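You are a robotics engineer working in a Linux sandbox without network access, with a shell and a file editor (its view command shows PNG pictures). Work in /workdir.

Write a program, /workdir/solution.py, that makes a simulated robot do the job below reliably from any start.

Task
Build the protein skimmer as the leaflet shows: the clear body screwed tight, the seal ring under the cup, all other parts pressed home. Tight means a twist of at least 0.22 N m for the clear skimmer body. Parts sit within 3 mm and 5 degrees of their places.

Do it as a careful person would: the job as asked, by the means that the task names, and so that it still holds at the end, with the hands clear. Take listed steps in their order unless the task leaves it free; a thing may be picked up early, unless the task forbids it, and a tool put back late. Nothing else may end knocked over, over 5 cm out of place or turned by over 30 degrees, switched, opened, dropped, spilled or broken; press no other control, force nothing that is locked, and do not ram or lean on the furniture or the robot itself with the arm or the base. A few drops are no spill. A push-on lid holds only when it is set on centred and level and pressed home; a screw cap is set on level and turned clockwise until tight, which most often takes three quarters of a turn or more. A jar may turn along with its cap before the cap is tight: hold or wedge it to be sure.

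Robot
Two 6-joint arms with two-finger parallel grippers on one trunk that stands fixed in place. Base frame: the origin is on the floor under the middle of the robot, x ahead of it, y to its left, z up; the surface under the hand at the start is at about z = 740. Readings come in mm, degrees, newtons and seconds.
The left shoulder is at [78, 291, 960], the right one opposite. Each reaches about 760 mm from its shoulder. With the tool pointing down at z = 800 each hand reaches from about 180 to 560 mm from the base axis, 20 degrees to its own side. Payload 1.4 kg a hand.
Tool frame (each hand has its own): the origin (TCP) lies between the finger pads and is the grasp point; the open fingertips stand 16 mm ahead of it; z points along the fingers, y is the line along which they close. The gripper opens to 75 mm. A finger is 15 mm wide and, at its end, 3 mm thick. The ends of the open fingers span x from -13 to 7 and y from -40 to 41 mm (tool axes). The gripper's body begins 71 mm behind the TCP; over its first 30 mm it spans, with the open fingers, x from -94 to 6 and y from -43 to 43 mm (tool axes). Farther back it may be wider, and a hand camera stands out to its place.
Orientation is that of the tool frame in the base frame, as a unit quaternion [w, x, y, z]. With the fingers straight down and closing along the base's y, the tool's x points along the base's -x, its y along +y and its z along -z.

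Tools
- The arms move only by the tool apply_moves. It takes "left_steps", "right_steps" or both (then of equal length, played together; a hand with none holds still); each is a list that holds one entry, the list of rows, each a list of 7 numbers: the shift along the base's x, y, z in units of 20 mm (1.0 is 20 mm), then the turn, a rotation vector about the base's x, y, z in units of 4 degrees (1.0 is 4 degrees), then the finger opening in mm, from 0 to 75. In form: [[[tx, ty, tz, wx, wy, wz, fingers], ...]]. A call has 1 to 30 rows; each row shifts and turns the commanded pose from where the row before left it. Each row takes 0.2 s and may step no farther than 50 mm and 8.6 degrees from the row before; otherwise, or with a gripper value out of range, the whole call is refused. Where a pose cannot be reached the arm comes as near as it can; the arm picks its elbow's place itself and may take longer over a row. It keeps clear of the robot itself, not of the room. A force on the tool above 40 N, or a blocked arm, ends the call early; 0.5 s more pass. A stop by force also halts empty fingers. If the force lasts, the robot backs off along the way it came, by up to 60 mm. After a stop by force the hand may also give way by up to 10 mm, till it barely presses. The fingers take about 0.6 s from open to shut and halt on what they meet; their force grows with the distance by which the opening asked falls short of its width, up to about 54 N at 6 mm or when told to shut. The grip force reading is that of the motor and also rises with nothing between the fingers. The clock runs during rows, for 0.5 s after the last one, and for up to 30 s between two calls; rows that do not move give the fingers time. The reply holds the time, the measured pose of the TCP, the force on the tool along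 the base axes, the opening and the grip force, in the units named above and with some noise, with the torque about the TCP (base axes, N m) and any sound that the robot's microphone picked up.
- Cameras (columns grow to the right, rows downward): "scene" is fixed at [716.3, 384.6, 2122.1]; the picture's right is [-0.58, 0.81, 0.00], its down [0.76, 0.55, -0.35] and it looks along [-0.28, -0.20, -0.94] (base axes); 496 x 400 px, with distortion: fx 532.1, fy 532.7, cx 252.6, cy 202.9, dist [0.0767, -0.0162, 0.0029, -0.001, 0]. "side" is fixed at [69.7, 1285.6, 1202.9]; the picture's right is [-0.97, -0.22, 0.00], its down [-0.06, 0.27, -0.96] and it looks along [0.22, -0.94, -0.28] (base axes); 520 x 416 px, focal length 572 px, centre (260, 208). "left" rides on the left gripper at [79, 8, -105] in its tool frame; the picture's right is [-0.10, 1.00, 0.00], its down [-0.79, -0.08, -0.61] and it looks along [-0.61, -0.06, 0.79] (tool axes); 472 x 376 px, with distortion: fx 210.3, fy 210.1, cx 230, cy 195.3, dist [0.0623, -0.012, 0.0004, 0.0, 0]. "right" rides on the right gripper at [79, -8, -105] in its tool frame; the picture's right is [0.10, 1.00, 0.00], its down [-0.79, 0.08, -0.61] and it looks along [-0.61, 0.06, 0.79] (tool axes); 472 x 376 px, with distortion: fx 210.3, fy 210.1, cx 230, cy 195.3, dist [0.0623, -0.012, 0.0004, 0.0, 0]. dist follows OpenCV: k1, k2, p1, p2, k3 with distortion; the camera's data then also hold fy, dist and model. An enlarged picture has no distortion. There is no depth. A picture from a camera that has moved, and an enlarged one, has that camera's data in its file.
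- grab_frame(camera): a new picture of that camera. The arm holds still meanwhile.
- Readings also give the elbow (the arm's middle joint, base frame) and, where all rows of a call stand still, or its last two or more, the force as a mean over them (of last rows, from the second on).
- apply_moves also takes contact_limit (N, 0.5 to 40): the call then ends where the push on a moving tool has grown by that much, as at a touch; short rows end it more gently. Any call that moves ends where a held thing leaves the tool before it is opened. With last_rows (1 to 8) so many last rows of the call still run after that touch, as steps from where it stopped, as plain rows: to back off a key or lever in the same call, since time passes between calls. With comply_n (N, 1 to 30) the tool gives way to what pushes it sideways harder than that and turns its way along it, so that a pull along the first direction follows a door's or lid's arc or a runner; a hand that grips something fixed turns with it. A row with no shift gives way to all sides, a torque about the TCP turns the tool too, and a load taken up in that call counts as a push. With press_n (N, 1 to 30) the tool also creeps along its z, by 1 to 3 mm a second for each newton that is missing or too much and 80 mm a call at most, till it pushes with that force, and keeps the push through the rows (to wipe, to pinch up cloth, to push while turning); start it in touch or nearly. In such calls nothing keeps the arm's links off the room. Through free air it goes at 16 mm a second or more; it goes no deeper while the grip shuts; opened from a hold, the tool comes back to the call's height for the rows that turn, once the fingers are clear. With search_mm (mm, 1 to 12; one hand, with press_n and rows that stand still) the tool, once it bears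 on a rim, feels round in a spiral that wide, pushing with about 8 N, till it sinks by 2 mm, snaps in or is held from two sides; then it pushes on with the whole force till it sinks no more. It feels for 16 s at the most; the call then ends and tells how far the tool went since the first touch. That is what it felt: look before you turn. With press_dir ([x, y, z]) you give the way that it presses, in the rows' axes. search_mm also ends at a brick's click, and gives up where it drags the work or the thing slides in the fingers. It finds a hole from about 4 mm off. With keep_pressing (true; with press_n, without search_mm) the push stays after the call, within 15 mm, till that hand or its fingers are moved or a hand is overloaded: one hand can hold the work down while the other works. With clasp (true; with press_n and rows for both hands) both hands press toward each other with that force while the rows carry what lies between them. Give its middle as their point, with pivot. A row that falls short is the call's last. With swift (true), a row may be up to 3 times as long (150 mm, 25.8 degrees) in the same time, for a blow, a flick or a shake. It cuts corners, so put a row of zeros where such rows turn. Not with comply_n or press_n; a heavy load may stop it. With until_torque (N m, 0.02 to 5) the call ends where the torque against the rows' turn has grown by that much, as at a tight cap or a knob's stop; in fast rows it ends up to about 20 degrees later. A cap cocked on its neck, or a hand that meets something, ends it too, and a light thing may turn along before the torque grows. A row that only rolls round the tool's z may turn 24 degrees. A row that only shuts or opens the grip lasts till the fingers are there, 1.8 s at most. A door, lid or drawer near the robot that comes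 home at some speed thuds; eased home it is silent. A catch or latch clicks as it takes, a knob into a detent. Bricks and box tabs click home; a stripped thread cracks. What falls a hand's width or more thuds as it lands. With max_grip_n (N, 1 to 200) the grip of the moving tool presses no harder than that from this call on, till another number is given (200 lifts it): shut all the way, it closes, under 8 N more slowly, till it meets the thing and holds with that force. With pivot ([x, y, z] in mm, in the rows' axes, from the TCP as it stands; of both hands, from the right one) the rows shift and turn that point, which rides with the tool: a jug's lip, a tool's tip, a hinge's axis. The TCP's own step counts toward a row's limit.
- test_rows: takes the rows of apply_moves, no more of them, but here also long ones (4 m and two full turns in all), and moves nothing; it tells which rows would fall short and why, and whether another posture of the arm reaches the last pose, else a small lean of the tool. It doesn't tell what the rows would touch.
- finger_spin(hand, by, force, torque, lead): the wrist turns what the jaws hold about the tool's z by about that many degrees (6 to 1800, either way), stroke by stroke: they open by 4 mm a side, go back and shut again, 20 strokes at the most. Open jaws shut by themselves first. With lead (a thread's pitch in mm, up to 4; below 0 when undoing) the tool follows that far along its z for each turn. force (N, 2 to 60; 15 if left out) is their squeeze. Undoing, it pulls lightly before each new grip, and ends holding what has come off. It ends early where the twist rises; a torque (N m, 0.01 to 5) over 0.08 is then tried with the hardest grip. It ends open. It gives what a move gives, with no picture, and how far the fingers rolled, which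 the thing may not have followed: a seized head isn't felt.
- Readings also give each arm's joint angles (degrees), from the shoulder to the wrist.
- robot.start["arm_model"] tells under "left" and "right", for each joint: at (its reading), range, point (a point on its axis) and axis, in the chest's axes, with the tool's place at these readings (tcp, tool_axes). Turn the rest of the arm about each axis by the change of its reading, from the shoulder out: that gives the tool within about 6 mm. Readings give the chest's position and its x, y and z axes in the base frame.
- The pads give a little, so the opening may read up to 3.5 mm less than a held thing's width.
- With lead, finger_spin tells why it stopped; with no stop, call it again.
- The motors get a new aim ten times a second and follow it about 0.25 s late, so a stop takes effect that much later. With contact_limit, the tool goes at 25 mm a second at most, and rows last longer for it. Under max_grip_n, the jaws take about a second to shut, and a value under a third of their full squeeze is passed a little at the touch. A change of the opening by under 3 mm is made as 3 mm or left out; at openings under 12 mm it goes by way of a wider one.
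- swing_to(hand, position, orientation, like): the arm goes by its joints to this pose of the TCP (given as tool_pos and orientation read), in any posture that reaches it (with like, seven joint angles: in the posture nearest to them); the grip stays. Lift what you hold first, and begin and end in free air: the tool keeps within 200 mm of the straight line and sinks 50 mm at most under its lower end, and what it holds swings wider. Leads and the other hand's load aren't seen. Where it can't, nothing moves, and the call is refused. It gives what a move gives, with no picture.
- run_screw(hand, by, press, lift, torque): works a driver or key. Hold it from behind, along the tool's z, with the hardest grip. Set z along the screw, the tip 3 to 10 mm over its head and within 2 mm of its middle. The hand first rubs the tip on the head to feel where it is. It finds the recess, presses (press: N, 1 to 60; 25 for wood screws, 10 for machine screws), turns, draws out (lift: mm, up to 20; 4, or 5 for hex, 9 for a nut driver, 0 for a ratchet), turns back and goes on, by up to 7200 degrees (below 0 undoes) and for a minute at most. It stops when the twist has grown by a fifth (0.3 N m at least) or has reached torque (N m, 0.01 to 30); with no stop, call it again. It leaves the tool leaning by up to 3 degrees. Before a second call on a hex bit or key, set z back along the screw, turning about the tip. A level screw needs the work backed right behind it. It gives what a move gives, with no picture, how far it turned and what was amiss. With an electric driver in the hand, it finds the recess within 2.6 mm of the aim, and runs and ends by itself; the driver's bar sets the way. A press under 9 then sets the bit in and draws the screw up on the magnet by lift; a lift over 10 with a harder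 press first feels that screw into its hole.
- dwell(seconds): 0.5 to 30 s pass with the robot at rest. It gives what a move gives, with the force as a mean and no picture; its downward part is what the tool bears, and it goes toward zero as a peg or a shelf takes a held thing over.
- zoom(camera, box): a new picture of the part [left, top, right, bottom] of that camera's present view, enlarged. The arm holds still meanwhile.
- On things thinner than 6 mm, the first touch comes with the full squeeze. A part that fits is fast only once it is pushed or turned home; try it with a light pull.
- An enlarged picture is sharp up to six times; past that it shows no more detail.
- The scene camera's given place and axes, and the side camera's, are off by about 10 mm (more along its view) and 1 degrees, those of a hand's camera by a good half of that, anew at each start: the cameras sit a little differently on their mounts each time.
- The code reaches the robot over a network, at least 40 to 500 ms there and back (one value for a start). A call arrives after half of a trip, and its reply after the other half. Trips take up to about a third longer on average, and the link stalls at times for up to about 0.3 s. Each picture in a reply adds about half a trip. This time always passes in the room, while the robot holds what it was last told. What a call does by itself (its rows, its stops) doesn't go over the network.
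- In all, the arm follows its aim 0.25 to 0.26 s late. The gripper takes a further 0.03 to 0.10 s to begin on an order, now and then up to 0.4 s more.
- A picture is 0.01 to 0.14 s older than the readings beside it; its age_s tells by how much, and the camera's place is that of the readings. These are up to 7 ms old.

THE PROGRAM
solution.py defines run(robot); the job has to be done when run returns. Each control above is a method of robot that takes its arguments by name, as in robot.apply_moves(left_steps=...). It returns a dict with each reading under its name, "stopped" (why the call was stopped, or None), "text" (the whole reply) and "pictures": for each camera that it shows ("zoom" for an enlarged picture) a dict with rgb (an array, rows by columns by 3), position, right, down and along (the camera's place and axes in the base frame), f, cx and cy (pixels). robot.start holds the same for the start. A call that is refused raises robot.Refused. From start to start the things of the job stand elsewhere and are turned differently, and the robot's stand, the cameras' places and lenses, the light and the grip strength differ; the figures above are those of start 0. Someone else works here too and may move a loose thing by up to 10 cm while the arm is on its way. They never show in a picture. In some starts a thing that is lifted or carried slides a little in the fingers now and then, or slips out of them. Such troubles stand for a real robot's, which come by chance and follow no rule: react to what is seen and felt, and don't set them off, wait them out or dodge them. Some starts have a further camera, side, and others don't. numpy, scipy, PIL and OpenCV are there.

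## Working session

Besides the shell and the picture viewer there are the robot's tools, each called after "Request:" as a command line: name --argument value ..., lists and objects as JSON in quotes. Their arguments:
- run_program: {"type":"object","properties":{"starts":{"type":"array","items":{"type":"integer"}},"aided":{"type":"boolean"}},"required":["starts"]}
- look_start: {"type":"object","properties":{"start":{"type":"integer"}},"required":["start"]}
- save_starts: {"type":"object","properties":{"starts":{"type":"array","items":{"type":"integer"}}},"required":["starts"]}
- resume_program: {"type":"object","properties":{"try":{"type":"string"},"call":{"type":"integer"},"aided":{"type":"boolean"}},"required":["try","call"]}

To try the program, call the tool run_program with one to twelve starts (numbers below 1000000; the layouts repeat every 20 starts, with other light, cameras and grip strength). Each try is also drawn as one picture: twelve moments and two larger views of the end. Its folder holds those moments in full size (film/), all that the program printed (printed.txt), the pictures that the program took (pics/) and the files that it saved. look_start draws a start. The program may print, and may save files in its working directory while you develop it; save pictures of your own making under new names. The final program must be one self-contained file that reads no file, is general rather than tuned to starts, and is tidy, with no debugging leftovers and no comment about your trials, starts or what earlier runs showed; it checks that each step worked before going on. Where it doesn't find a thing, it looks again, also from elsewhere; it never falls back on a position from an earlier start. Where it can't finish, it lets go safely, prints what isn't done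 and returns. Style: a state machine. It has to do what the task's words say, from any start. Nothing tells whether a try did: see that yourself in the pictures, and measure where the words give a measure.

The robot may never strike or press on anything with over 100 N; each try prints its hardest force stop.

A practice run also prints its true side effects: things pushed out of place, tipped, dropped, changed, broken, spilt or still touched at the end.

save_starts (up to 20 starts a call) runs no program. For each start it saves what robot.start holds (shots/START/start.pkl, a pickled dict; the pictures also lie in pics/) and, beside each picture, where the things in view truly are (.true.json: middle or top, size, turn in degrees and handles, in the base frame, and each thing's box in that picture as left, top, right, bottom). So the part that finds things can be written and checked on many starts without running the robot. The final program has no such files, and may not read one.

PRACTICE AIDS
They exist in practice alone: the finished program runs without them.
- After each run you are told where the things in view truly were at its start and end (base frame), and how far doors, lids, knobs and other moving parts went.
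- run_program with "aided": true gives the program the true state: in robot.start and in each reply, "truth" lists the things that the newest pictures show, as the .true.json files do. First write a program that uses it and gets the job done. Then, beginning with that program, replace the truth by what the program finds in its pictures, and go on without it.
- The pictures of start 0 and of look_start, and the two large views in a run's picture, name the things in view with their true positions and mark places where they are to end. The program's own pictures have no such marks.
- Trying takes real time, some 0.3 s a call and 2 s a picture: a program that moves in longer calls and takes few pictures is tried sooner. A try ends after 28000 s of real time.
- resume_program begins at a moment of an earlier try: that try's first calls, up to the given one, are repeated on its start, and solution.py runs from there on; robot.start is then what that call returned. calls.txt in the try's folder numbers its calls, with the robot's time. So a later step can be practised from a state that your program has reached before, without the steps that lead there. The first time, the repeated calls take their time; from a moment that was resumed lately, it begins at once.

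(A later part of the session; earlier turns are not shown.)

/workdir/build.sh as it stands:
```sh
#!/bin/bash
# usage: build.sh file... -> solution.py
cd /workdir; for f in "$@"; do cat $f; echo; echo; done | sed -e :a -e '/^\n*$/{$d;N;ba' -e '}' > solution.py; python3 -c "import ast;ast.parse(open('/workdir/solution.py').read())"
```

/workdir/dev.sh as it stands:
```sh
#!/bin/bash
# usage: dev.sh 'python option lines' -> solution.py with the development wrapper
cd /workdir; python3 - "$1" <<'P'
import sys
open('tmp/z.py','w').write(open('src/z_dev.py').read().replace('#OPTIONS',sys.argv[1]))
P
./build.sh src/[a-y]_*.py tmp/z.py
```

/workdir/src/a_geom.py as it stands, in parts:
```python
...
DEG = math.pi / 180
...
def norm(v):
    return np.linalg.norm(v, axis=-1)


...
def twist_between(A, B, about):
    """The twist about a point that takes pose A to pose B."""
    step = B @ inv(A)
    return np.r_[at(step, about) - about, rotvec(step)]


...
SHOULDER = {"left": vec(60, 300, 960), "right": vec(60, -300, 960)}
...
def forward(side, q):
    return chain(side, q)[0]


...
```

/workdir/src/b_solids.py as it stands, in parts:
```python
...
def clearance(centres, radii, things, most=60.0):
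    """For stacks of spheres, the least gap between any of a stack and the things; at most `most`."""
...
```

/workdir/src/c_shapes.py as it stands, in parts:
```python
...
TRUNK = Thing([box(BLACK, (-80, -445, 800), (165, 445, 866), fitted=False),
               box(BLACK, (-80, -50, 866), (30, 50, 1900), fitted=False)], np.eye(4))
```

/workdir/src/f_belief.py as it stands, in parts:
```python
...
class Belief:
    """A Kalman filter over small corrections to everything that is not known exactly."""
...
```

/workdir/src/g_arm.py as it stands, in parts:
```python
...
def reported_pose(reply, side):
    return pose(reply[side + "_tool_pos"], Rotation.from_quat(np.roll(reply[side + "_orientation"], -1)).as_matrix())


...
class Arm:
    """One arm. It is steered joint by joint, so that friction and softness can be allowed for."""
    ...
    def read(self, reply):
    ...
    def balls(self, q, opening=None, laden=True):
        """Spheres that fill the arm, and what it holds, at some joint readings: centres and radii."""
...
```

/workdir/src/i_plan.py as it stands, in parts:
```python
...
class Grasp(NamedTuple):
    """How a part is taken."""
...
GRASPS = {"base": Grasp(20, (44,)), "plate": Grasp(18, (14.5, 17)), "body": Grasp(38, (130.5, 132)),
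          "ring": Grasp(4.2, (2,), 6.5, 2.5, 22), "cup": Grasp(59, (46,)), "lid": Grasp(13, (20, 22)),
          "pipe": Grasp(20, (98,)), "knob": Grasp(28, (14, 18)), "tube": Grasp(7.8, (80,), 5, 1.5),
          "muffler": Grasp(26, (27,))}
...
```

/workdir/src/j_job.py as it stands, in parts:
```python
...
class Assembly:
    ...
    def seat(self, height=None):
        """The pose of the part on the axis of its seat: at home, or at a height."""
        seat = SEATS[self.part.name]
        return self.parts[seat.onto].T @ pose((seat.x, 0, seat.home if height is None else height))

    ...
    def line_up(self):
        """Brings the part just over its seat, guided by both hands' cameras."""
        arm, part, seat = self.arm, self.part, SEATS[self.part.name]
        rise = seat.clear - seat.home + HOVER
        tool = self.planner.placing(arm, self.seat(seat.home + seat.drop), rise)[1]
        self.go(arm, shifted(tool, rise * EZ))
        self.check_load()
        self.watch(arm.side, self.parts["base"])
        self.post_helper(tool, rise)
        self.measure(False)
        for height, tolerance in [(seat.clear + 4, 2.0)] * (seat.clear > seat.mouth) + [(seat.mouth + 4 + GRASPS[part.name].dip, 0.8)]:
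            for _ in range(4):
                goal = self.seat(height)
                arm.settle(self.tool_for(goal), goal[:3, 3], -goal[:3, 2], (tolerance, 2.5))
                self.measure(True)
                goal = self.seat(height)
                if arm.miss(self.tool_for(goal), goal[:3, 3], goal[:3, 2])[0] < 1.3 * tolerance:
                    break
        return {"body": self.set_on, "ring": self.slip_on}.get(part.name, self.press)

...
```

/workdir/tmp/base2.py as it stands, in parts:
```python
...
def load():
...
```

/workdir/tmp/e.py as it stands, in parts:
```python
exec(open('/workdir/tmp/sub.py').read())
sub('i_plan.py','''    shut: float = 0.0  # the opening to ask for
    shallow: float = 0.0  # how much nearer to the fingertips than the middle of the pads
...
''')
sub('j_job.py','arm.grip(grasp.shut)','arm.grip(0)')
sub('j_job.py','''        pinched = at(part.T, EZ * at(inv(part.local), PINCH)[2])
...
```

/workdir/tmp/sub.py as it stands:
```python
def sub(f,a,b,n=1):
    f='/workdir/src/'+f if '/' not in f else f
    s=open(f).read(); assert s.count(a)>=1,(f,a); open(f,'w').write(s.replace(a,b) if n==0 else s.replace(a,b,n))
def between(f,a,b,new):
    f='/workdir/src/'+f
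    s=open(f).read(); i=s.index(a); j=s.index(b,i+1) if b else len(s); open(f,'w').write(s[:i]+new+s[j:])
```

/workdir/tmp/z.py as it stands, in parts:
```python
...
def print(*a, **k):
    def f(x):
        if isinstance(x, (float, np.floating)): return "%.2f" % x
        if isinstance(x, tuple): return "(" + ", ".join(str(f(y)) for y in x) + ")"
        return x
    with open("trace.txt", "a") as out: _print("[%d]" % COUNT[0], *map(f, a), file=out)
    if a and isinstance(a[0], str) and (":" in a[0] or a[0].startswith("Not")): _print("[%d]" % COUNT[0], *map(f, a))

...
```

```bash
cd /workdir && cut -c1-190 runs/022_start14/trace.txt
```

```text
[200] == choose body right wall 0 cpu 0 (0.07, 1.19, 0.08)
[200] == reach ring right wall 1 cpu 1 (231.93, -130.78, 0.18)
[201]    ~ apply r 12 t364 [ 497.2 -301.3  868.5] F [6.7 0.  1.5] M [0.02 0.05 0.01] w 20.90 0.00   
[202]    o glance right holder 0.93/1/115/2.0; base 0.69/1/83/1.3; tube 0.99/0/56/0.6; body-; cup-; ring 0.75/0/120/0.6; lid 1.00/0/27/0.2; plate-; pipe-; muffler 0.88/0/25/0.2; knob 0.98/0/
[203]    o look right ring 0.74/2/618/0.4
[204]    ~ apply r 1 t366 [ 500.3 -299.5  826.5] F [1.5 0.8 0.6] M [0.04 0.06 0.03] w 20.90 0.00   
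[205]    o look right ring 0.76/3/644/1.8
[206]    ~ apply r 8 t368 [ 495.5 -299.3  799.7] F [ 3.8  0.7 -0.6] M [ 0.02  0.05 -0.03] w 20.90 0.20   
[207]    ~ apply r 8 t370 [ 493.9 -298.9  796.4] F [2.3 0.1 0.2] M [ 0.02 -0.01 -0.07] w 20.90 0.00   
[208]    o look right ring 0.82/1/614/0.8
[209]    ~ apply r 7 t373 [ 497.7 -299.8  782. ] F [4.2 0.1 0.8] M [0.01 0.04 0.  ] w 20.90 0.00   
[209] == close_in ring right wall 10 cpu 1 (233.28, -130.83, 0.94)
[210]    ~ apply r 8 t375 [ 496.8 -298.8  777.2] F [0.2 0.7 1. ] M [-0.05  0.01 -0.05] w 20.90 0.10   
[211]    ~ apply r 8 t377 [ 496.1 -297.9  776.1] F [0.6 0.  1.4] M [ 0.03  0.04 -0.01] w 20.90 0.00   
[212]    ~ apply r 8 t379 [ 495.5 -298.3  774.8] F [-0.3  0.5  0.9] M [ 0.03  0.03 -0.01] w 20.90 0.00   
[213]    o look right ring 0.85/2/576/1.1
[214]    ~ apply r 8 t382 [ 496.3 -298.4  774.8] F [-1.3  0.6  2.4] M [ 0.02 -0.02  0.  ] w 20.90 0.30   
[215]    ~ apply r 8 t384 [ 495.9 -298.1  774.5] F [0.7 0.  3.4] M [ 0.   -0.06  0.01] w 20.90 0.60   
[216]    ~ apply r 8 t386 [ 495.8 -298.1  774.5] F [-2.   0.2  3.1] M [ 0.06 -0.02 -0.05] w 20.90 0.50   
[217]    o look right ring 0.85/2/585/0.6
[218]    ~ apply r 8 t389 [ 495.8 -298.3  774.7] F [-1.   0.   2.7] M [0.05 0.01 0.  ] w 20.90 0.30   
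[219]    ~ apply r 8 t391 [ 495.8 -298.3  774.6] F [0.2 0.9 3.5] M [ 0.07 -0.02 -0.02] w 20.90 0.80   
[220]    ~ apply r 8 t393 [ 495.8 -298.7  774.4] F [-4.6  1.6  3.6] M [ 0.05 -0.03 -0.02] w 20.90 0.10   
[221]    o look right ring 0.85/1/583/0.2
[221]    truth [490.0, -277.0, 761.0] 0 -95.00 [759.0, 763.0] base [379.0, -73.0, 773.0] 118.00 0
[221] == grasp ring right wall 29 cpu 1 (233.26, -130.90, 0.98)
[222]    ~ apply r 5 t395 [ 496.3 -299.   774.1] F [-6.6  0.8  3.6] M [ 0.07 -0.04 -0.02] w 20.90 0.60   
[223]    ~ apply r 2 t396 [ 496.8 -298.5  774.3] F [-1.2  1.1  3.1] M [ 0.04  0.05 -0.03] w 4.20 55.70   
[224]    ~ apply r 8 t398 [ 494.6 -300.   806.4] F [-0.5  0.5 -2.6] M [ 0.04 -0.08 -0.03] w 4.60 55.50   
[225]    o look right fingers 0.78/1/106/0.4; ring 0.83/5/123/3.1
[225]    truth [490.0, -278.0, 792.0] 2 -101.00 [789.0, 795.0] base [379.0, -73.0, 773.0] 118.00 0
[225] == line_up ring right wall 37 cpu 1 (233.56, -99.28, 2.24)
[226]    ~ apply r 15 t402 [362.5 -85.5 958.7] F [6.5 2.  1.5] M [-0.02  0.05  0.03] w 4.40 55.90   
[227]    o look right fingers 0.83/1/106/0.5; ring 0.85/0/135/0.4
[228]    o look right base 0.96/1/225/1.5
[229]    ~ apply l 22 t408 [481.1 -14.  979.8] F [-9.2  2.6 -2.3] M [ 0.06 -0.03  0.07] w 75.00 0.00   
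[230]    o glance left base 0.64/0/50/1.0; body 0.94/0/46/1.2; pipe-; holder 0.84/0/71/1.1; ring 0.89/0/83/0.9; plate-; tube 0.95/0/36/0.7; lid 0.80/1/44/1.1; knob-; cup 0.67/0/32/0.6; muffl
[231]    o look right base 0.93/1/145/0.7; body 0.89/0/146/0.4; ring 0.86/1/338/0.3
[232]    o look left base 0.54/1/70/0.8; body 0.94/0/101/0.2; ring 0.82/1/195/0.5
[233]    ~ apply r 8 t411 [360.7 -85.8 926. ] F [-2.5 -2.2 -0.8] M [-0.03 -0.04  0.01] w 4.40 54.80   
[233]         misfit (1.57, 17.83, 0.98)
[234]    ~ apply r 8 t414 [360.8 -85.1 930.1] F [ 0.9 -0.3 -0.1] M [-0.03  0.02  0.01] w 4.40 56.20   
[234]         misfit (0.81, 22.24, 0.37)
[235]    ~ apply r 8 t416 [360.6 -84.8 932. ] F [1.  0.6 0.6] M [-0.01  0.01  0.06] w 4.40 56.10   
[235]         misfit (0.59, 24.36, 0.34)
[236]    o look right base 0.94/1/76/0.9; body 0.90/1/140/0.4; ring 0.88/1/506/0.1
[237]    o look left base-; body 0.87/1/224/0.5; ring 0.80/1/573/0.8
[237]    truth [380.0, -73.0, 918.0] 0 -168.00 [916.0, 920.0] base [379.0, -73.0, 773.0] 118.00 0
[237] == slip_on ring right wall 66 cpu 3 (0.95, 24.94, 0.09)
[238]    ~ apply r 7 t418 [360.6 -84.2 926.7] F [-0.5 -0.3  1.1] M [-0.02  0.02 -0.01] w 4.40 56.40   
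[238]         misfit (1.03, 19.67, 0.19)
[239]    o look right base 0.95/0/73/0.3; body 0.97/0/132/0.2; ring 0.88/0/501/0.1
[240]    o look left base-; body 0.86/0/206/0.4; ring 0.80/2/598/1.4
[240]    truth [379.0, -72.0, 913.0] 1 -168.00 [911.0, 915.0] base [379.0, -73.0, 773.0] 118.00 0
[240] == release ring right wall 71 cpu 3 (0.93, 19.81, 0.18)
[241]    ~ apply r 2 t420 [359.  -84.9 925.1] F [ 0.1 -0.2  1.5] M [-0.04  0.04  0.02] w 21.60 0.10   
[241]         misfit (0.93, 19.81, 0.18)
[242]    ~ apply r 8 t422 [358.9 -84.9 969.1] F [-0.8  0.2 -1.6] M [-0.03 -0.05  0.01] w 21.60 0.00   
[242]         misfit (0.93, 19.81, 0.18)
[243]    o look right base 0.88/0/233/0.6; body 0.77/1/162/0.8; ring 0.73/0/301/0.7
[244]    o look left base 0.44/0/71/0.2; body 0.93/0/96/0.1; ring 0.60/1/213/0.3
[245]    o look right base 0.86/0/148/0.4; body 0.89/0/170/0.5; ring 0.75/1/427/0.2
[246]    o look left base-; body 0.98/2/197/0.2; ring 0.82/2/437/0.3
[246]    truth [379.0, -73.0, 893.0] 0 -165.00 [891.0, 895.0] base [379.0, -73.0, 773.0] 118.00 0
[246] == choose ring right wall 76 cpu 4 (0.27, -0.04, 0.35)
[246] == reach cup right wall 76 cpu 4 (339.62, -153.34, 0.30)
[247]    ~ apply l 22 t429 [ 153.8  528.  1021. ] F [0.4 1.6 2.1] M [-0.06 -0.04  0.  ] w 75.00 0.00   
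[248]    ~ apply r 8 t431 [ 350.7 -409.5  876.1] F [ 1.6  0.2 -0.6] M [ 0.04  0.02 -0.02] w 74.80 0.10   
[249]    o glance right holder 0.94/2/94/3.9; base!hidden 0.00/0/19/0.0; body-; tube-; cup 0.99/7/86/3.4; pipe-; plate-; muffler 0.95/1/47/0.9; lid 0.43/1/44/1.2; ring-; knob-
[250]    o look right cup 0.99/2/304/1.1
[251]    ~ apply r 1 t433 [ 353.1 -409.8  841.3] F [0.5 0.3 2.2] M [0.01 0.06 0.03] w 74.80 0.00   
[252]    o look right cup 0.95/1/317/1.2
[253]    ~ apply r 8 t435 [ 351.7 -409.4  816.9] F [-2.3  1.3  1.1] M [ 0.04 -0.02  0.03] w 74.80 0.10   
[254]    o look right cup 0.98/0/331/0.3
[255]    ~ apply r 8 t438 [ 353.8 -407.6  794.1] F [-1.1  0.2  0.3] M [-0.03  0.04  0.07] w 74.80 0.10   
[255] == close_in cup right wall 86 cpu 4 (339.30, -153.26, 0.27)
[256]    ~ apply r 8 t440 [ 356.9 -409.6  791.3] F [-0.2 -0.5  1.7] M [0.07 0.04 0.01] w 74.80 0.00   
[257]    ~ apply r 8 t442 [ 355.4 -409.7  790.6] F [-1.1  0.3  1.5] M [ 0.04 -0.01  0.03] w 74.80 0.00   
[258]    o look right cup 0.93/0/334/0.3
[258]    truth [357.0, -410.0, 771.0] 0 176.00 [740.0, 802.0] base [379.0, -73.0, 773.0] 118.00 0
[258] == grasp cup right wall 89 cpu 4 (339.30, -153.26, 0.27)
[259]    ~ apply r 2 t444 [ 355.2 -410.2  790.6] F [-0.7 -0.3  1. ] M [0.03 0.04 0.06] w 57.00 55.80   
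[260]    ~ apply r 8 t446 [ 354.1 -409.9  828.6] F [ 0.6  0.1 -3.4] M [-0.02 -0.04  0.01] w 57.00 55.40   
[261]    o look right fingers 0.98/0/86/0.1; cup 0.97/0/117/0.1
[261]    truth [355.0, -410.0, 809.0] 1 176.00 [777.0, 840.0] base [379.0, -73.0, 773.0] 118.00 0
[261] == line_up cup right wall 94 cpu 5 (340.09, -115.48, 0.87)
[262]    ~ apply r 21 t451 [378.1 -74.7 979.2] F [1.7 0.9 1.8] M [-0.05  0.06  0.  ] w 57.00 56.20   
[263]    o look right fingers 0.98/0/86/0.1; cup 0.85/0/116/0.1
[264]    o look right base 0.67/0/392/0.7
[265]    ~ apply l 16 t456 [308.2  56.7 990.9] F [ 0.8  0.1 -0.1] M [ 0.    0.   -0.04] w 75.00 0.10   
[266]    o glance left base-; body 0.77/0/36/0.5; pipe-; holder 0.78/0/27/1.0; cup 0.92/0/42/0.9; plate-; tube 1.00/0/20/0.9; ring 0.94/0/56/0.4; lid 0.91/0/46/0.6; knob 0.69/0/15/0.6; muffl
[267]    o look right base 0.85/0/215/0.2; body 0.84/0/65/0.4; cup 0.85/0/203/0.2
[268]    o look left base 1.00/0/19/0.6; body 0.93/1/67/0.5; cup 0.92/0/86/0.2
[269]    ~ apply r 8 t459 [376.7 -75.2 961.3] F [2.6 0.9 0.2] M [0.   0.02 0.01] w 57.00 55.70   
[269]         misfit (1.94, 14.56, 0.61)
[270]    ~ apply r 8 t462 [379.2 -75.7 963.9] F [ 0.1  0.6 -1.2] M [-0.03  0.   -0.01] w 57.00 56.20   
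[270]         misfit (1.44, 17.21, 0.20)
[271]    ~ apply r 8 t464 [378.2 -74.7 964.7] F [3.8 1.6 0.6] M [-0.05  0.02  0.06] w 57.00 55.90   
[271]         misfit (0.38, 18.01, 0.07)
[272]    o look right base 0.98/2/69/1.0; body 0.92/0/87/0.4; cup 0.97/1/288/0.5
[273]    o look left base-; body 0.90/2/160/1.0; cup 1.00/6/187/0.8
[273]    truth [379.0, -73.0, 944.0] 0 -137.00 [912.0, 975.0] base [379.0, -73.0, 773.0] 118.00 0
[273] == press cup right wall 117 cpu 6 (0.43, 17.61, 0.30)
[274]    ~ apply r 12 t467 [378.3 -74.6 950.1] F [4.2 2.8 1.9] M [-0.01  0.03 -0.04] w 57.00 56.00   
[274]         misfit (0.43, 3.03, 0.19)
[275]    ~ apply r 4 t469 [378.  -74.8 947.7] F [-0.9 -0.2  6.1] M [-0.03 -0.11 -0.03] w 57.00 55.80   
[275]         misfit (0.65, 0.61, 0.24)
[276]    ~ apply r 3 t470 [377.1 -74.2 946.2] F [-1.8 -1.  12.9] M [-0.06 -0.06  0.06] w 57.00 55.80   
[276]         misfit (0.96, -0.88, 0.14)
[277]    ~ apply r 3 t471 [378.1 -74.9 944.6] F [-2.6 -1.1 22.4] M [-0.19 -0.2  -0.07] w 57.00 56.20  {'heard': 'snap'} 
[277]         misfit (0.95, -2.49, 0.48)
[278]    ~ apply r 9 t474 [379.2 -75.5 947.1] F [-0.4 -0.6  0.2] M [-0.24 -0.19 -0.13] w 57.00 55.60   
[278]         misfit (1.72, 0.09, 0.48)
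[278]    truth [379.0, -73.0, 926.0] 0 -137.00 [895.0, 957.0] base [379.0, -73.0, 773.0] 118.00 0
[278] == release cup right wall 134 cpu 6 (1.72, 0.09, 0.48)
[279]    ~ apply r 2 t475 [378.7 -74.9 947.1] F [ 1.3  1.2 -0.4] M [ 0.01 -0.01 -0.07] w 74.80 0.00   
[279]         misfit (1.72, 0.09, 0.48)
[280]    ~ apply r 8 t477 [372.5 -80.9 990.2] F [-0.5  0.3 -2.2] M [-0.04 -0.05 -0.01] w 74.80 0.00   
[280]         misfit (1.72, 0.09, 0.48)
[281]    o look right base 0.83/1/266/1.3; body 0.85/0/56/0.2; cup 0.94/1/249/1.1
[282]    o look left base 1.00/0/25/0.4; body 0.90/0/50/0.3; cup 0.95/2/147/1.3
[283]    o look right base 0.99/1/87/0.4; body 0.88/0/68/0.2; cup 0.95/2/370/1.2
[284]    o look left base-; body 0.90/0/118/0.1; cup 0.98/3/201/0.5
[284]    truth [379.0, -73.0, 926.0] 0 -137.00 [895.0, 957.0] base [379.0, -73.0, 773.0] 118.00 0
[284] == choose cup right wall 139 cpu 7 (0.23, 0.23, 0.45)
```

```bash
cd /workdir && tail -3 runs/022_start14/calls.txt; python3 - <<'E'
exec(open('/workdir/tmp/sub.py').read())
sub('i_plan.py','Grasp(4.2, (2,), 6.5, 2.5, 22)','Grasp(4.2, (2,), 9, 4.5, 22)')
sub('j_job.py','[(seat.mouth + 4 + GRASPS[part.name].dip, 0.8)]','[(seat.mouth + (6 if part.name == "ring" else 4), 0.8)]')
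E
./dev.sh 'RESUME=("022_start14",284,"choose")'
```

```text
282 477.6 s zoom
283 477.9 s zoom
284 478.3 s zoom
```

Request:
resume_program --try "022_start14" --call 284 --aided true

```text
start 14: the program ran to its end; ended at 631 s after 97 calls; force stops 0; side effects: sk gate is still touched; picture: runs/023_start14/film.png
truly, at the start (base frame, mm): skimmer base middle [379.0, -73.0, 773.0], turned 118.0 degrees; black seal ring middle [490.0, -277.0, 761.0], turned -95.0 degrees; red bubble plate middle [442.0, 105.0, 750.0], turned 33.0 degrees; clear skimmer body middle [590.0, 346.0, 773.0], turned -113.0 degrees; collection cup middle [357.0, -410.0, 771.0], turned 176.0 degrees; red cup lid middle [589.0, -237.0, 753.0], turned -87.0 degrees; grey drain pipe middle [405.0, 335.0, 797.0], turned -87.0 degrees; red level knob middle [543.0, -30.0, 754.0], turned -100.0 degrees; blue air tube middle [482.0, -359.0, 800.0], turned -95.0 degrees; white air muffler middle [440.0, -473.0, 753.0], turned -160.0 degrees; skimmer parts holder middle [487.0, -307.0, 754.0], turned -95.0 degrees
truly, at the end (base frame, mm): skimmer base middle [379.0, -73.0, 773.0], turned 118.0 degrees; black seal ring middle [379.0, -73.0, 893.0], turned -165.0 degrees; red bubble plate middle [379.0, -73.0, 798.0], turned 103.0 degrees; clear skimmer body middle [379.0, -73.0, 842.0], turned -94.0 degrees; collection cup middle [379.0, -73.0, 926.0], turned -137.0 degrees; red cup lid middle [379.0, -73.0, 964.0], turned -55.0 degrees; grey drain pipe middle [347.0, -13.0, 826.0], turned -54.0 degrees; red level knob middle [343.0, -9.0, 904.0], turned 123.0 degrees; blue air tube middle [483.0, -363.0, 800.0], turned -95.0 degrees; white air muffler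 middle [440.0, -473.0, 753.0], turned -160.0 degrees; skimmer parts holder middle [488.0, -311.0, 754.0], turned -96.0 degrees; leaflet middle [786.0, 40.0, 873.0], turned -97.0 degrees
[381] line_up: the left arm was stopped: out of reach
wall 276 cpu 13 calls 381
```

```bash
cd /workdir; cut -c1-170 runs/023_start14/trace.txt | awk '/== line_up lid/,0' | grep -v "o glance"
```

```text
[299] == line_up lid right wall 139 cpu 1 (265.90, -178.20, 1.26)
[300]    ~ apply r 21 t505 [ 378.1  -77.2 1003.9] F [-4.3 -3.3 -2.2] M [ 0.06 -0.04  0.01] w 12.30 56.20   
[300]         misfit (2.60, 25.61, 0.32)
[301]    o look right fingers 0.89/1/108/0.4; lid 0.94/0/83/0.2
[302]    o look right base 0.83/0/223/1.3
[303]    ~ apply l 16 t509 [ 311.7   56.9 1040.3] F [ 3.1 -0.4  2.4] M [ 0.05  0.   -0.05] w 75.00 0.10   
[305]    o look right base 1.00/0/30/0.1; cup 0.94/1/203/0.7; lid 0.93/1/195/0.3
[306]    o look left base-; cup 0.87/1/275/0.5; lid 0.93/2/134/1.0
[307]    ~ apply r 8 t512 [377.8 -75.5 987.7] F [ 1.2  0.8 -0.4] M [ 0.03  0.03 -0.02] w 12.30 56.40   
[307]         misfit (1.59, 9.09, 0.34)
[308]    ~ apply r 8 t514 [379.1 -74.4 989.3] F [5.2 3.  2.9] M [-0.05  0.13  0.02] w 12.30 56.20   
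[308]         misfit (0.78, 10.71, 0.47)
[309]    ~ apply r 8 t517 [378.2 -74.2 989.7] F [2.4 0.7 1. ] M [ 0.   -0.01  0.04] w 12.30 55.70   
[309]         misfit (0.43, 11.12, 0.32)
[310]    o look right base-; cup 0.97/0/181/0.3; lid 0.95/1/292/0.3
[311]    o look left base-; cup 0.73/3/238/1.0; lid 0.89/6/268/0.3
[311]    truth [378.0, -73.0, 974.0] 0 -55.00 [961.0, 987.0] base [379.0, -73.0, 773.0] 118.00 0
[311] == press lid right wall 158 cpu 2 (0.69, 11.19, 0.05)
[312]    ~ apply r 8 t519 [378.8 -74.3 980.4] F [2.2 1.7 0.7] M [-0.03  0.05 -0.03] w 12.30 55.80   
[312]         misfit (0.24, 1.90, 0.23)
[313]    ~ apply r 4 t521 [378.5 -74.1 978.4] F [-1.6 -1.3  9.5] M [ 0.02 -0.03  0.03] w 12.30 56.30   
[313]         misfit (0.40, -0.13, 0.51)
[314]    ~ apply r 3 t522 [378.9 -75.8 976.9] F [-0.6  0.8 15.8] M [-0.19  0.   -0.03] w 12.80 55.70  {'heard': 'snap'} 
[314]         misfit (1.48, -1.60, 0.27)
[315]    ~ apply r 6 t524 [379.3 -75.2 978.8] F [0.8 1.2 1.2] M [-0.26  0.05 -0.01] w 12.80 56.10   
[315]         misfit (0.99, 0.33, 0.43)
[315]    truth [379.0, -73.0, 964.0] 0 -55.00 [950.0, 977.0] base [379.0, -73.0, 773.0] 118.00 0
[315] == release lid right wall 167 cpu 2 (0.99, 0.33, 0.43)
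[316]    ~ apply r 2 t525 [378.9 -74.7 978.9] F [1.4 0.4 0.7] M [-0.04  0.01  0.03] w 29.70 0.00   
[316]         misfit (0.99, 0.33, 0.43)
[317]    ~ apply r 8 t527 [ 365.8  -83.6 1020.7] F [-0.1 -0.4 -1. ] M [-0.01 -0.04 -0.05] w 29.70 0.00   
[317]         misfit (0.99, 0.33, 0.43)
[318]    o look right base 1.00/0/26/0.7; cup 0.87/1/150/0.4; lid 0.98/1/244/0.9
[319]    o look left base-; cup 0.81/2/204/0.9; lid 0.90/1/202/0.2
[320]    o look right base-; cup 0.98/1/129/0.7; lid 0.98/0/331/0.2
[321]    o look left base-; cup 0.85/6/128/0.8; lid 0.86/1/310/0.3
[321]    truth [379.0, -73.0, 964.0] 0 -55.00 [951.0, 977.0] base [379.0, -73.0, 773.0] 118.00 0
[321] == choose lid right wall 173 cpu 3 (0.08, 0.58, 0.29)
[321] == reach pipe left wall 173 cpu 3 (353.66, -25.56, 0.31)
[322]    ~ apply r 17 t533 [ 150.9 -525.  1019.5] F [ 1.2 -3.8  2.9] M [-0.03  0.08 -0.05] w 29.70 0.10   
[323]    ~ apply l 14 t536 [416.1 340.9 893.5] F [-7.7 -1.9 -0.9] M [ 0.01 -0.05 -0.03] w 37.00 0.10   
[324]    o look left pipe 0.56/1/184/1.7
[325]    ~ apply l 8 t539 [413.6 340.9 870.5] F [-0.1  0.1  0.6] M [ 0.01  0.04 -0.04] w 37.00 0.10   
[326]    ~ apply l 8 t541 [408.  337.1 869.5] F [-4.  -0.7  0.9] M [-0.01 -0.02  0.01] w 37.00 0.10   
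[327]    o look left pipe 0.47/2/218/1.3
[328]    ~ apply l 8 t543 [405.1 333.  849.3] F [-1.7 -0.2  1.2] M [ 0.04  0.01 -0.04] w 37.00 0.00   
[328] == close_in pipe left wall 182 cpu 3 (353.64, -25.57, 0.29)
[329]    ~ apply l 8 t546 [403.  332.9 843.8] F [-1.9  0.6  0.7] M [ 0.07 -0.01 -0.01] w 37.00 0.10   
[330]    o look left pipe 0.55/0/214/0.3
[330]    truth [405.0, 335.0, 797.0] 0 -87.00 [740.0, 855.0] base [379.0, -73.0, 773.0] 118.00 0
[330] == grasp pipe left wall 184 cpu 3 (353.64, -25.57, 0.28)
[331]    ~ apply l 2 t547 [403.2 333.  843.7] F [0.7 0.4 1.1] M [0.03 0.01 0.04] w 18.70 56.30   
[332]    ~ apply l 8 t549 [402.9 332.1 879.9] F [ 0.   0.  -2.4] M [ 0.03 -0.02  0.  ] w 18.70 56.10   
[333]    o look left fingers 0.87/1/111/0.6; pipe 0.86/0/53/0.4
[333]    truth [403.0, 334.0, 833.0] 1 -87.00 [776.0, 891.0] base [379.0, -73.0, 773.0] 118.00 0
[333] == line_up pipe left wall 188 cpu 3 (352.36, 10.31, 0.71)
[334]    ~ apply l 15 t553 [346.1  -9.5 896.9] F [ 2.7 -1.8 -0.9] M [ 0.06 -0.02 -0.05] w 18.70 55.90   
[334]         misfit (6.40, 25.81, 1.70)
[335]    o look left fingers 0.88/1/111/0.6; pipe 0.75/0/53/0.4
[336]    o look left base 0.87/1/235/2.1
[337]    ~ apply r 13 t557 [203.2 -97.1 980.1] F [ 0.1 -0.6  1. ] M [-0.02  0.04  0.07] w 74.80 0.30   
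[339]    o look left base 0.88/0/198/0.4; pipe 0.78/0/78/0.3
[340]    o look right base 0.75/6/278/1.5; pipe 0.91/1/77/0.8
[341]    ~ apply l 8 t560 [345.   -9.8 892. ] F [0.1 0.6 1.2] M [ 0.    0.01 -0.03] w 18.70 56.10   
[341]         misfit (3.82, 19.81, 0.80)
[342]    ~ apply l 8 t562 [346.9 -12.7 891.8] F [ 1.3 -1.1  1.1] M [ 0.04  0.01 -0.02] w 18.70 56.30   
[342]         misfit (1.37, 19.60, 0.20)
[343]    ~ apply l 8 t565 [345.9 -10.9 890.2] F [-2.2  1.4 -0.4] M [ 0.02  0.01 -0.03] w 18.70 55.90   
[343]         misfit (1.61, 17.98, 0.35)
[344]    o look left base 0.90/1/238/1.4; pipe 0.72/1/181/1.1
[345]    o look right base 0.90/4/234/1.7; pipe 0.73/0/100/0.7
[346]    ~ apply l 8 t567 [345.5 -13.1 891.1] F [ 1.4 -1.5  0.4] M [ 0.02  0.03 -0.05] w 18.70 56.30   
[346]         misfit (1.29, 18.80, 0.06)
[347]    ~ apply l 8 t570 [345.1 -12.8 891. ] F [0.5 0.2 1. ] M [ 0.06  0.   -0.07] w 18.70 55.70   
[347]         misfit (1.41, 18.69, 0.17)
[348]    ~ apply l 8 t572 [344.8 -12.  890.2] F [ 0.4 -1.   1.1] M [0.   0.03 0.01] w 18.70 55.50   
[348]         misfit (1.13, 17.92, 0.06)
[349]    o look left base 0.91/2/245/1.0; pipe 0.72/0/182/0.5
[350]    o look right base 0.89/1/236/0.6; pipe 0.72/0/99/0.9
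[350]    truth [346.0, -13.0, 844.0] 0 -55.00 [787.0, 902.0] base [379.0, -73.0, 773.0] 118.00 0
[350] == press pipe left wall 216 cpu 5 (0.67, 17.79, 0.07)
[351]    ~ apply l 12 t575 [345.2 -12.1 874.6] F [-1.3  0.6  0.5] M [ 0.02  0.02 -0.02] w 18.70 55.90   
[351]         misfit (0.33, 2.30, 0.19)
[352]    ~ apply l 4 t577 [345.6 -10.4 870.9] F [-2.8  2.5  9.4] M [ 0.03 -0.11  0.  ] w 18.70 55.90   
[352]         misfit (3.31, -1.32, 0.79)
[353]    ~ apply l 3 t578 [345.7 -10.3 869.5] F [ 0.9 -1.5 18.3] M [ 0.2  -0.11 -0.01] w 18.70 56.30   
[353]         misfit (3.86, -2.68, 1.04)
[354]    ~ apply l 3 t579 [343.9  -8.3 866.3] F [-2.1  0.2 24. ] M [-0.07 -0.1   0.03] w 18.70 56.40  {'heard': 'snap'} 
[354]         misfit (6.65, -5.84, 1.38)
[355]    ~ apply l 9 t582 [346.3 -11.3 871. ] F [-3.1  1.5  2.2] M [ 0.14 -0.04 -0.05] w 18.90 55.90   
[355]         misfit (1.12, -1.16, 0.17)
[355]    truth [347.0, -13.0, 826.0] 0 -54.00 [768.0, 883.0] base [379.0, -73.0, 773.0] 118.00 0
[355] == release pipe left wall 230 cpu 5 (1.12, -1.16, 0.17)
[356]    ~ apply l 2 t583 [346.9 -11.5 868.8] F [-0.8  0.5  1.7] M [0.01 0.04 0.  ] w 37.00 0.00   
[356]         misfit (1.12, -1.16, 0.17)
[357]    ~ apply l 8 t585 [347.9  -2.8 910.7] F [ 1.  -0.2 -1.4] M [-0.01 -0.03  0.02] w 37.00 0.10   
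[357]         misfit (1.12, -1.16, 0.17)
[358]    o look left base 0.98/3/160/2.6; pipe 0.74/0/87/1.0
[359]    o look right base 0.82/2/312/0.7; pipe 0.91/0/99/0.9
[360]    o look left base 0.86/0/229/0.8; pipe 0.80/0/201/0.2
[361]    o look right base 0.88/1/252/0.6; pipe 0.82/0/68/0.5
[361]    truth [347.0, -13.0, 826.0] 0 -54.00 [768.0, 883.0] base [379.0, -73.0, 773.0] 118.00 0
[361] == choose pipe left wall 235 cpu 5 (0.20, -0.97, 0.40)
[361] == reach knob right wall 241 cpu 12 (197.07, -123.87, 0.29)
[362]    ~ apply l 18 t597 [ 151.3  524.9 1020.1] F [1.4 2.5 1.7] M [0.03 0.04 0.04] w 37.00 0.00   
[363]    ~ apply r 27 t603 [541.4 -44.5 848. ] F [-7.7 -1.8 -0.7] M [-0.01 -0.02  0.04] w 44.70 0.10   
[365]    o look right knob 0.94/2/183/0.9
[366]    ~ apply r 1 t604 [540.3 -45.4 808.4] F [1.3 0.9 0.5] M [-0.07  0.02  0.01] w 44.70 0.20   
[367]    o look right knob 0.92/1/180/0.8
[368]    ~ apply r 8 t606 [542.8 -39.1 784.7] F [-6.2 -1.1  0.5] M [ 0.01  0.   -0.03] w 44.70 0.00   
[369]    o look right knob 0.92/11/178/2.7
[370]    ~ apply r 8 t609 [542.9 -30.  765.4] F [-8.1 -3.2  0.9] M [ 0.07 -0.03  0.02] w 44.70 0.00   
[370] == close_in knob right wall 254 cpu 12 (197.05, -123.84, 0.29)
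[371]    ~ apply r 8 t611 [544.3 -28.3 763.8] F [-5.8 -2.6  2.3] M [0.   0.   0.02] w 44.70 0.10   
[372]    ~ apply r 8 t613 [541.7 -28.8 760.3] F [-5.3 -2.9  2.6] M [0.02 0.04 0.03] w 44.70 0.10   
[373]    o look right knob 0.95/0/209/0.6
[373]    truth [543.0, -30.0, 754.0] 0 -100.00 [740.0, 767.0] base [379.0, -73.0, 773.0] 118.00 0
[373] == grasp knob right wall 257 cpu 12 (197.04, -123.83, 0.29)
[374]    ~ apply r 2 t615 [542.  -28.4 760.5] F [-0.5 -1.2  0.9] M [0.05 0.01 0.05] w 26.60 55.70   
[375]    ~ apply r 8 t617 [538.6 -29.4 794.4] F [-1.8  0.3 -1.5] M [ 0.1  -0.04 -0.02] w 26.60 56.20   
[376]    o look right fingers 0.90/0/96/0.3; knob 0.87/0/44/0.3
[376]    truth [539.0, -30.0, 786.0] 1 -100.00 [772.0, 800.0] base [379.0, -73.0, 773.0] 118.00 0
[376] == line_up knob right wall 261 cpu 12 (193.80, -90.01, 0.84)
[377]    ~ apply r 30 t624 [ 394.5   94.5 1139. ] F [0.6 0.5 0. ] M [ 0.07 -0.03 -0.01] w 26.60 56.50   
[378]    ~ apply r 11 t627 [344.7  -8.9 910.4] F [2.5 6.1 0.4] M [-0.02  0.04  0.01] w 26.60 55.60   
[378]         misfit (3.23, 25.94, 0.54)
[379]    o look right fingers 0.93/0/96/0.3; knob 0.63/0/44/0.2
[380]    o look right base 0.96/1/100/2.3
[381]    ~ apply l 13 t630 [220.6 214.3 990. ] F [-0.5 -2.   1.9] M [ 0.1   0.18 -0.04] w 74.80 0.10   ["left hand out of reach, approached as far as the arm can: row 11 
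[381] line_up: the left arm was stopped: out of reach
```

```bash
cd /workdir && cat tmp/ov.py; python3 - <<'E'
import pickle,numpy as np
exec(open('/workdir/exp/dev.py').read())
L=pickle.load(open('runs/023_start14/log.pkl','rb'))
c=L['calls'][-1]; print(c[3]['text']); print(np.round(c[2]['left_steps'],2))
E
```

```text
exec(open('/workdir/exp/dev.py').read())
os.path.exists("/workdir/tmp/a.png") and os.remove("/workdir/tmp/a.png")
ims=[]; sc=float(os.environ.get('SC',1.5))
for a in sys.argv[1:]:
    if 'start' in a: run=a; log=run_log(run); continue
    ims.append(overlay(run,log,int(a.rstrip('r')),sc,a.endswith('r')))
sheet(ims,int(os.environ.get('COLS',2 if len(ims)<=4 else 3)))
time_s: 630.5
left_tool_pos: [220.6, 214.3, 990.0]
left_orientation: [0.394, 0.343, 0.851, -0.064]
left_ft_force: [-0.5, -2.0, 1.9]
left_ft_torque: [0.1, 0.18, -0.04]
left_width: 74.8
left_grasp_force: 0.1
left_joint angles: [31.1, -57.5, 0.0, 141.9, 48.6, 90.0, -12.8]
left_elbow: [-114.0, 404.9, 1102.0]
left hand out of reach, approached as far as the arm can: row 11 (row 11: the arm would meet the robot's body; short by 9.0 mm and 2.0 degrees)
right_tool_pos: [344.4, -9.1, 910.2]
right_orientation: [0.082, 0.912, -0.375, 0.147]
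right_ft_force: [1.6, 4.8, 0.2]
right_ft_torque: [0.0, 0.02, -0.02]
right_width: 26.6
right_grasp_force: 56.1
right_joint angles: [58.8, 38.6, 0.0, 74.4, 74.0, 108.2, -75.4]
right_elbow: [156.2, -142.0, 1165.9]
left joints allow a turn about the tool's z of: [100.0, 0.0]
chest position: [0.1, -0.1, 960.0]
chest axes: [[1.0, 0.0, 0.0], [0.0, 1.0, 0.0], [0.0, 0.0, 1.0]]
[[[ 1.33 -1.19 -0.02  0.56  0.29 -0.78 75.  ]
  [ 1.11 -1.32 -0.05  0.59  0.05 -0.73 75.  ]
  [ 0.89 -1.41 -0.08  0.55 -0.2  -0.68 75.  ]
  [ 0.67 -1.47 -0.12  0.44 -0.43 -0.65 75.  ]
  [ 0.46 -1.51 -0.15  0.27 -0.63 -0.64 75.  ]
  [ 0.26 -1.52 -0.17  0.05 -0.78 -0.63 75.  ]
  [ 0.07 -1.52 -0.19 -0.21 -0.86 -0.64 75.  ]
  [-0.11 -1.5  -0.21 -0.5  -0.88 -0.67 75.  ]
  [-0.29 -1.47 -0.22 -0.79 -0.83 -0.7  75.  ]
  [-0.47 -1.43 -0.22 -1.07 -0.7  -0.75 75.  ]
  [-0.65 -1.37 -0.2  -1.31 -0.5  -0.81 75.  ]
  [-0.83 -1.3  -0.18 -1.52 -0.25 -0.88 75.  ]
  [-1.02 -1.2  -0.15 -1.66  0.05 -0.96 75.  ]]]
```

View /workdir/runs/023_start14/film.png

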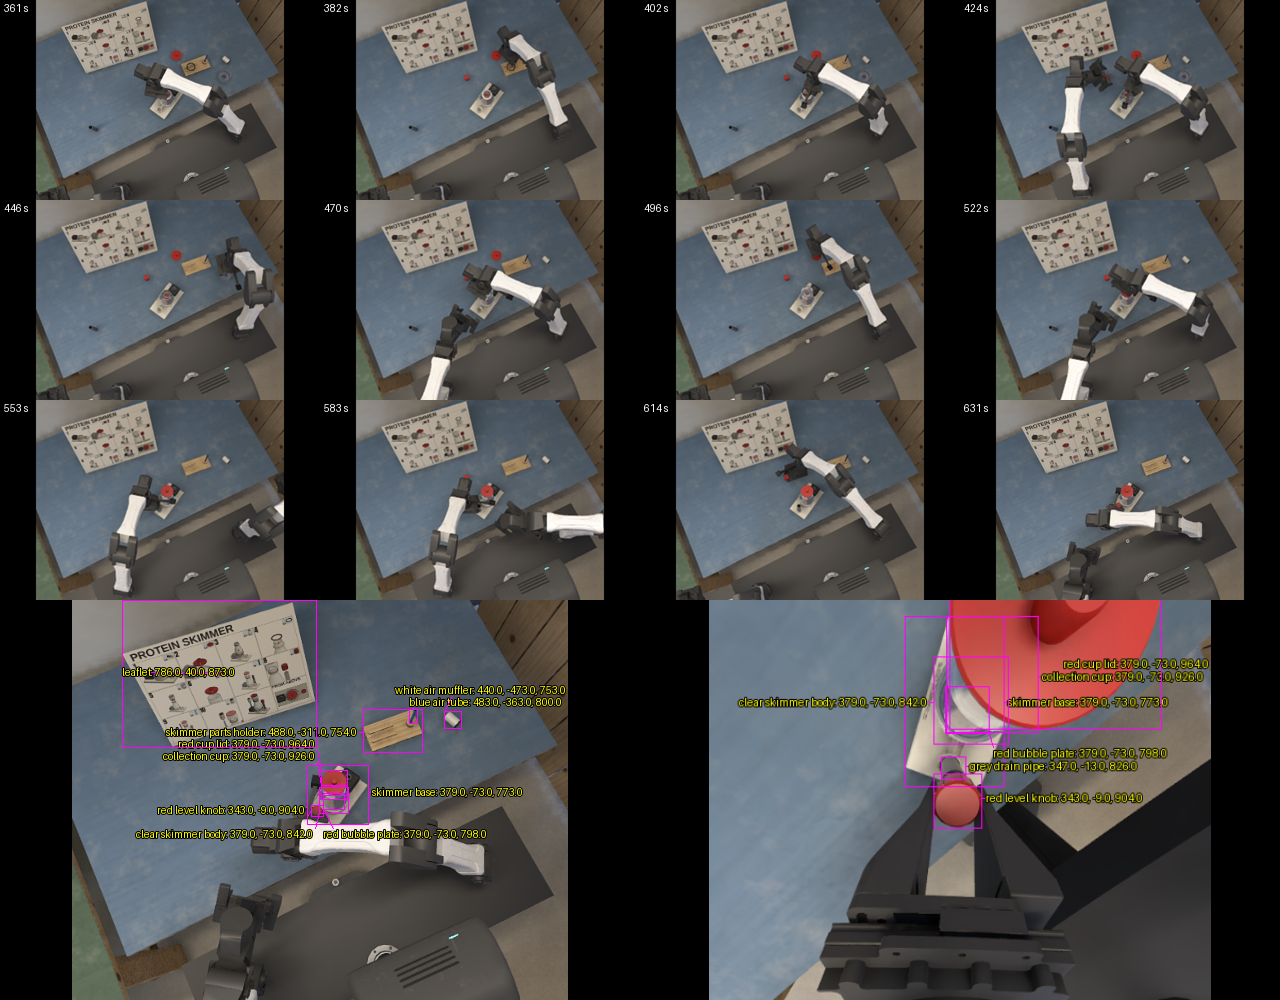

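```bash
cd /workdir && cat > tmp/x.py <<'E'
import pickle
def run(robot):
    rng=np.random.default_rng(1); out=[]
    belief=Belief(); arm=Arm(robot,belief,"left")
    T0=reported_pose(robot.start,"left")
    while len(out)<260:
        q=rng.uniform([-95,-70,30,-85,-70,-115],[70,50,172,85,70,115])*DEG
        T=forward("left",q); c,r=arm.balls(q)
        if T[2,3]<790 or T[2,2]>0.25: continue
        dt=clearance(c,r,[TRUNK],200); ds=(norm(c[:-11]-SHOULDER["left"])-r[:-11]).min()
        if min(dt,ds-60)>70 or min(dt,ds-40)<-15: continue
        if norm(T[:3,3]-reported_pose(robot.start,"right")[:3,3])<230: continue
        tw=twist_between(T0,T,T0[:3,3])
        rep=robot.test_rows(left_steps=[[[*(tw[:3]/20).tolist(),*(tw[3:]/4/DEG).tolist(),75.0]]])
        out.append((q,dt,ds,rep["text"]))
    pickle.dump(out,open("out.pkl","wb"))
E
./build.sh src/[a-y]_*.py tmp/x.py
```

```text
(no output)
```

Request:
run_program --starts '[0]' --aided true

```text
start 0: the program ran to its end; ended at 17 s after 260 calls; force stops 0; side effects: none; picture: runs/024_start0/film.png
truly, at the start (base frame, mm): skimmer base middle [318.0, 15.0, 773.0], turned 107.0 degrees; black seal ring middle [300.0, -207.0, 761.0], turned -100.0 degrees; red bubble plate middle [460.0, 475.0, 750.0], turned 32.0 degrees; clear skimmer body middle [448.0, 303.0, 773.0], turned 153.0 degrees; collection cup middle [495.0, -257.0, 771.0], turned 131.0 degrees; red cup lid middle [540.0, -17.0, 753.0], turned 115.0 degrees; grey drain pipe middle [319.0, 405.0, 797.0], turned -96.0 degrees; red level knob middle [460.0, 125.0, 754.0], turned -117.0 degrees; blue air tube middle [285.0, -287.0, 800.0], turned -100.0 degrees; white air muffler middle [449.0, -391.0, 753.0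], turned 36.0 degrees; skimmer parts holder middle [295.0, -236.0, 754.0], turned -100.0 degrees
truly, at the end (base frame, mm): skimmer base middle [318.0, 15.0, 773.0], turned 107.0 degrees; black seal ring middle [300.0, -207.0, 761.0], turned -100.0 degrees; red bubble plate middle [460.0, 475.0, 750.0], turned 32.0 degrees; clear skimmer body middle [448.0, 303.0, 773.0], turned 153.0 degrees; collection cup middle [495.0, -257.0, 771.0], turned 131.0 degrees; red cup lid middle [540.0, -17.0, 753.0], turned 115.0 degrees; grey drain pipe middle [319.0, 405.0, 797.0], turned -96.0 degrees; red level knob middle [460.0, 125.0, 754.0], turned -117.0 degrees; blue air tube middle [285.0, -287.0, 800.0], turned -100.0 degrees; white air muffler middle [449.0, -391.0, 753.0], turned 36.0 degrees; skimmer parts holder middle [295.0, -236.0, 754.0], turned -100.0 degrees
```

```bash
cd /workdir && python3 - <<'E'
exec(open('/workdir/exp/dev.py').read())
import re,collections
O=pickle.load(open('runs/024_start0/out.pkl','rb'))
print(O[0][3][:400]); 
cnt=collections.Counter(re.sub(r'[-\d.]+','#',o[3])[:130] for o in O)
for k,v in cnt.most_common(8): print(v,repr(k))
rows=[(o[1],o[2],'robot\'s body' in o[3], 'itself' in o[3] or 'other arm' in o[3],o[0]/DEG,re.findall(r'short by ([\d.]+)',o[3])) for o in O]
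print('body hits with ds>95 or dt>0:')
for r in sorted(rows,key=lambda r:-min(r[0],r[1]-60)):
    if r[2]: print('%.0f %.0f'%r[:2],r[4].round(),r[5])
E
```

```text
left hand would fall short: row 1 (row 1: joint 4 at its end (1 is at the shoulder); short by 201.0 mm and 45.0 degrees; no clear posture reaches the last pose from here; it does with the tool turned by [5.0, -7.0, -12.0] degrees about the base axes)
136 'every row is in reach'
41 'left hand would fall short: row # (row #: joint # at its end (# is at the shoulder); short by # mm and # degrees; another posture '
31 'left hand would fall short: row # (row #: the arm would meet the other arm; short by # mm and # degrees; no clear posture reaches '
26 "left hand would fall short: row # (row #: the arm would meet the robot's body; short by # mm and # degrees; no clear posture reach"
14 'left hand would fall short: row # (row #: joint # at its end (# is at the shoulder); short by # mm and # degrees; no clear posture'
6 "left hand would fall short: row # (row #: the arm would meet the robot's body; short by # mm and # degrees; another posture of the"
5 'left hand would fall short: row # (row #: the arm would meet the other arm; short by # mm and # degrees; another posture of the ar'
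1 "left hand would fall short: row # (row #: the arm can't take that pose from this posture; short by # mm and # degrees; another pos"
body hits with ds>95 or dt>0:
23 98 [ 62.  12. 131.  85. -38.  24.] ['40.0']
80 74 [-37. -48. 130.  83. -66.  26.] ['21.0']
10 500 [ 45. -69.  43. -51. -30. 114.] ['423.0']
37 69 [ 57. -53. 150.  25.   5. -14.] ['71.0']
54 67 [-43. -56. 147.  64. -13. -81.] ['4.0']
70 66 [-49. -42. 136.  78. -38.  16.] ['37.0']
69 61 [ -2. -49. 138.  73.  -0.   4.] ['30.0']
53 60 [-27. -13. 141.  79. -36. -84.] ['13.0']
-2 85 [-82. -18. 151.  63.  61. -84.] ['9.0']
28 56 [-86. -59. 146.  37. -48.  20.] ['100.0']
-4 89 [ 67.  -8. 161.  48. -53. -65.] ['4.0']
-4 56 [ 14.  19. 141.  77.  23.  40.] ['113.0']
-5 102 [-59.  -4. 135.  68. -11.  43.] ['4.0']
12 54 [-84. -40. 159.  20. -48. -25.] ['130.0']
36 53 [ 54. -26. 156.  24.  60.  23.] ['184.0']
-12 77 [ 68. -32. 163.  31. -48.  41.] ['139.0']
-12 165 [ 65.   1. 148.  33. -41.  95.] ['24.0']
-13 118 [ 11. -17. 158.  35.  -6.  91.] ['23.0']
-13 109 [ 26.  49. 169. -64. -65. -78.] ['6.0']
2 47 [-39.  -4. 147.  45. -59.  -2.] ['38.0']
6 45 [  3. -38. 169.  41.  67.  25.] ['147.0']
-15 87 [  28.  -25.  169.   19.  -34. -107.] ['18.0']
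64 44 [ -6. -59. 156.  77. -62. -92.] ['21.0']
5 42 [ 46.  -8. 152.  76. -29.  23.] ['75.0']
42 41 [  4. -37. 158.  23.  64.  -5.] ['90.0']
11 40 [  7. -34. 150.  76.   7. -11.] ['69.0']
-9 38 [ 39.   9. 164.  17. -64. -21.] ['24.0']
41 37 [-75. -47. 152.  81. -48.  11.] ['142.0']
-13 37 [-82. -62. 160.  63.  -6. -60.] ['97.0']
3 36 [  5.  -2. 153.  41. -65.  -5.] ['17.0']
3 29 [ 48.   6. 158.  31. -69.  15.] ['59.0']
34 27 [-65. -57. 148.  78.  33. -98.] ['35.0']
```

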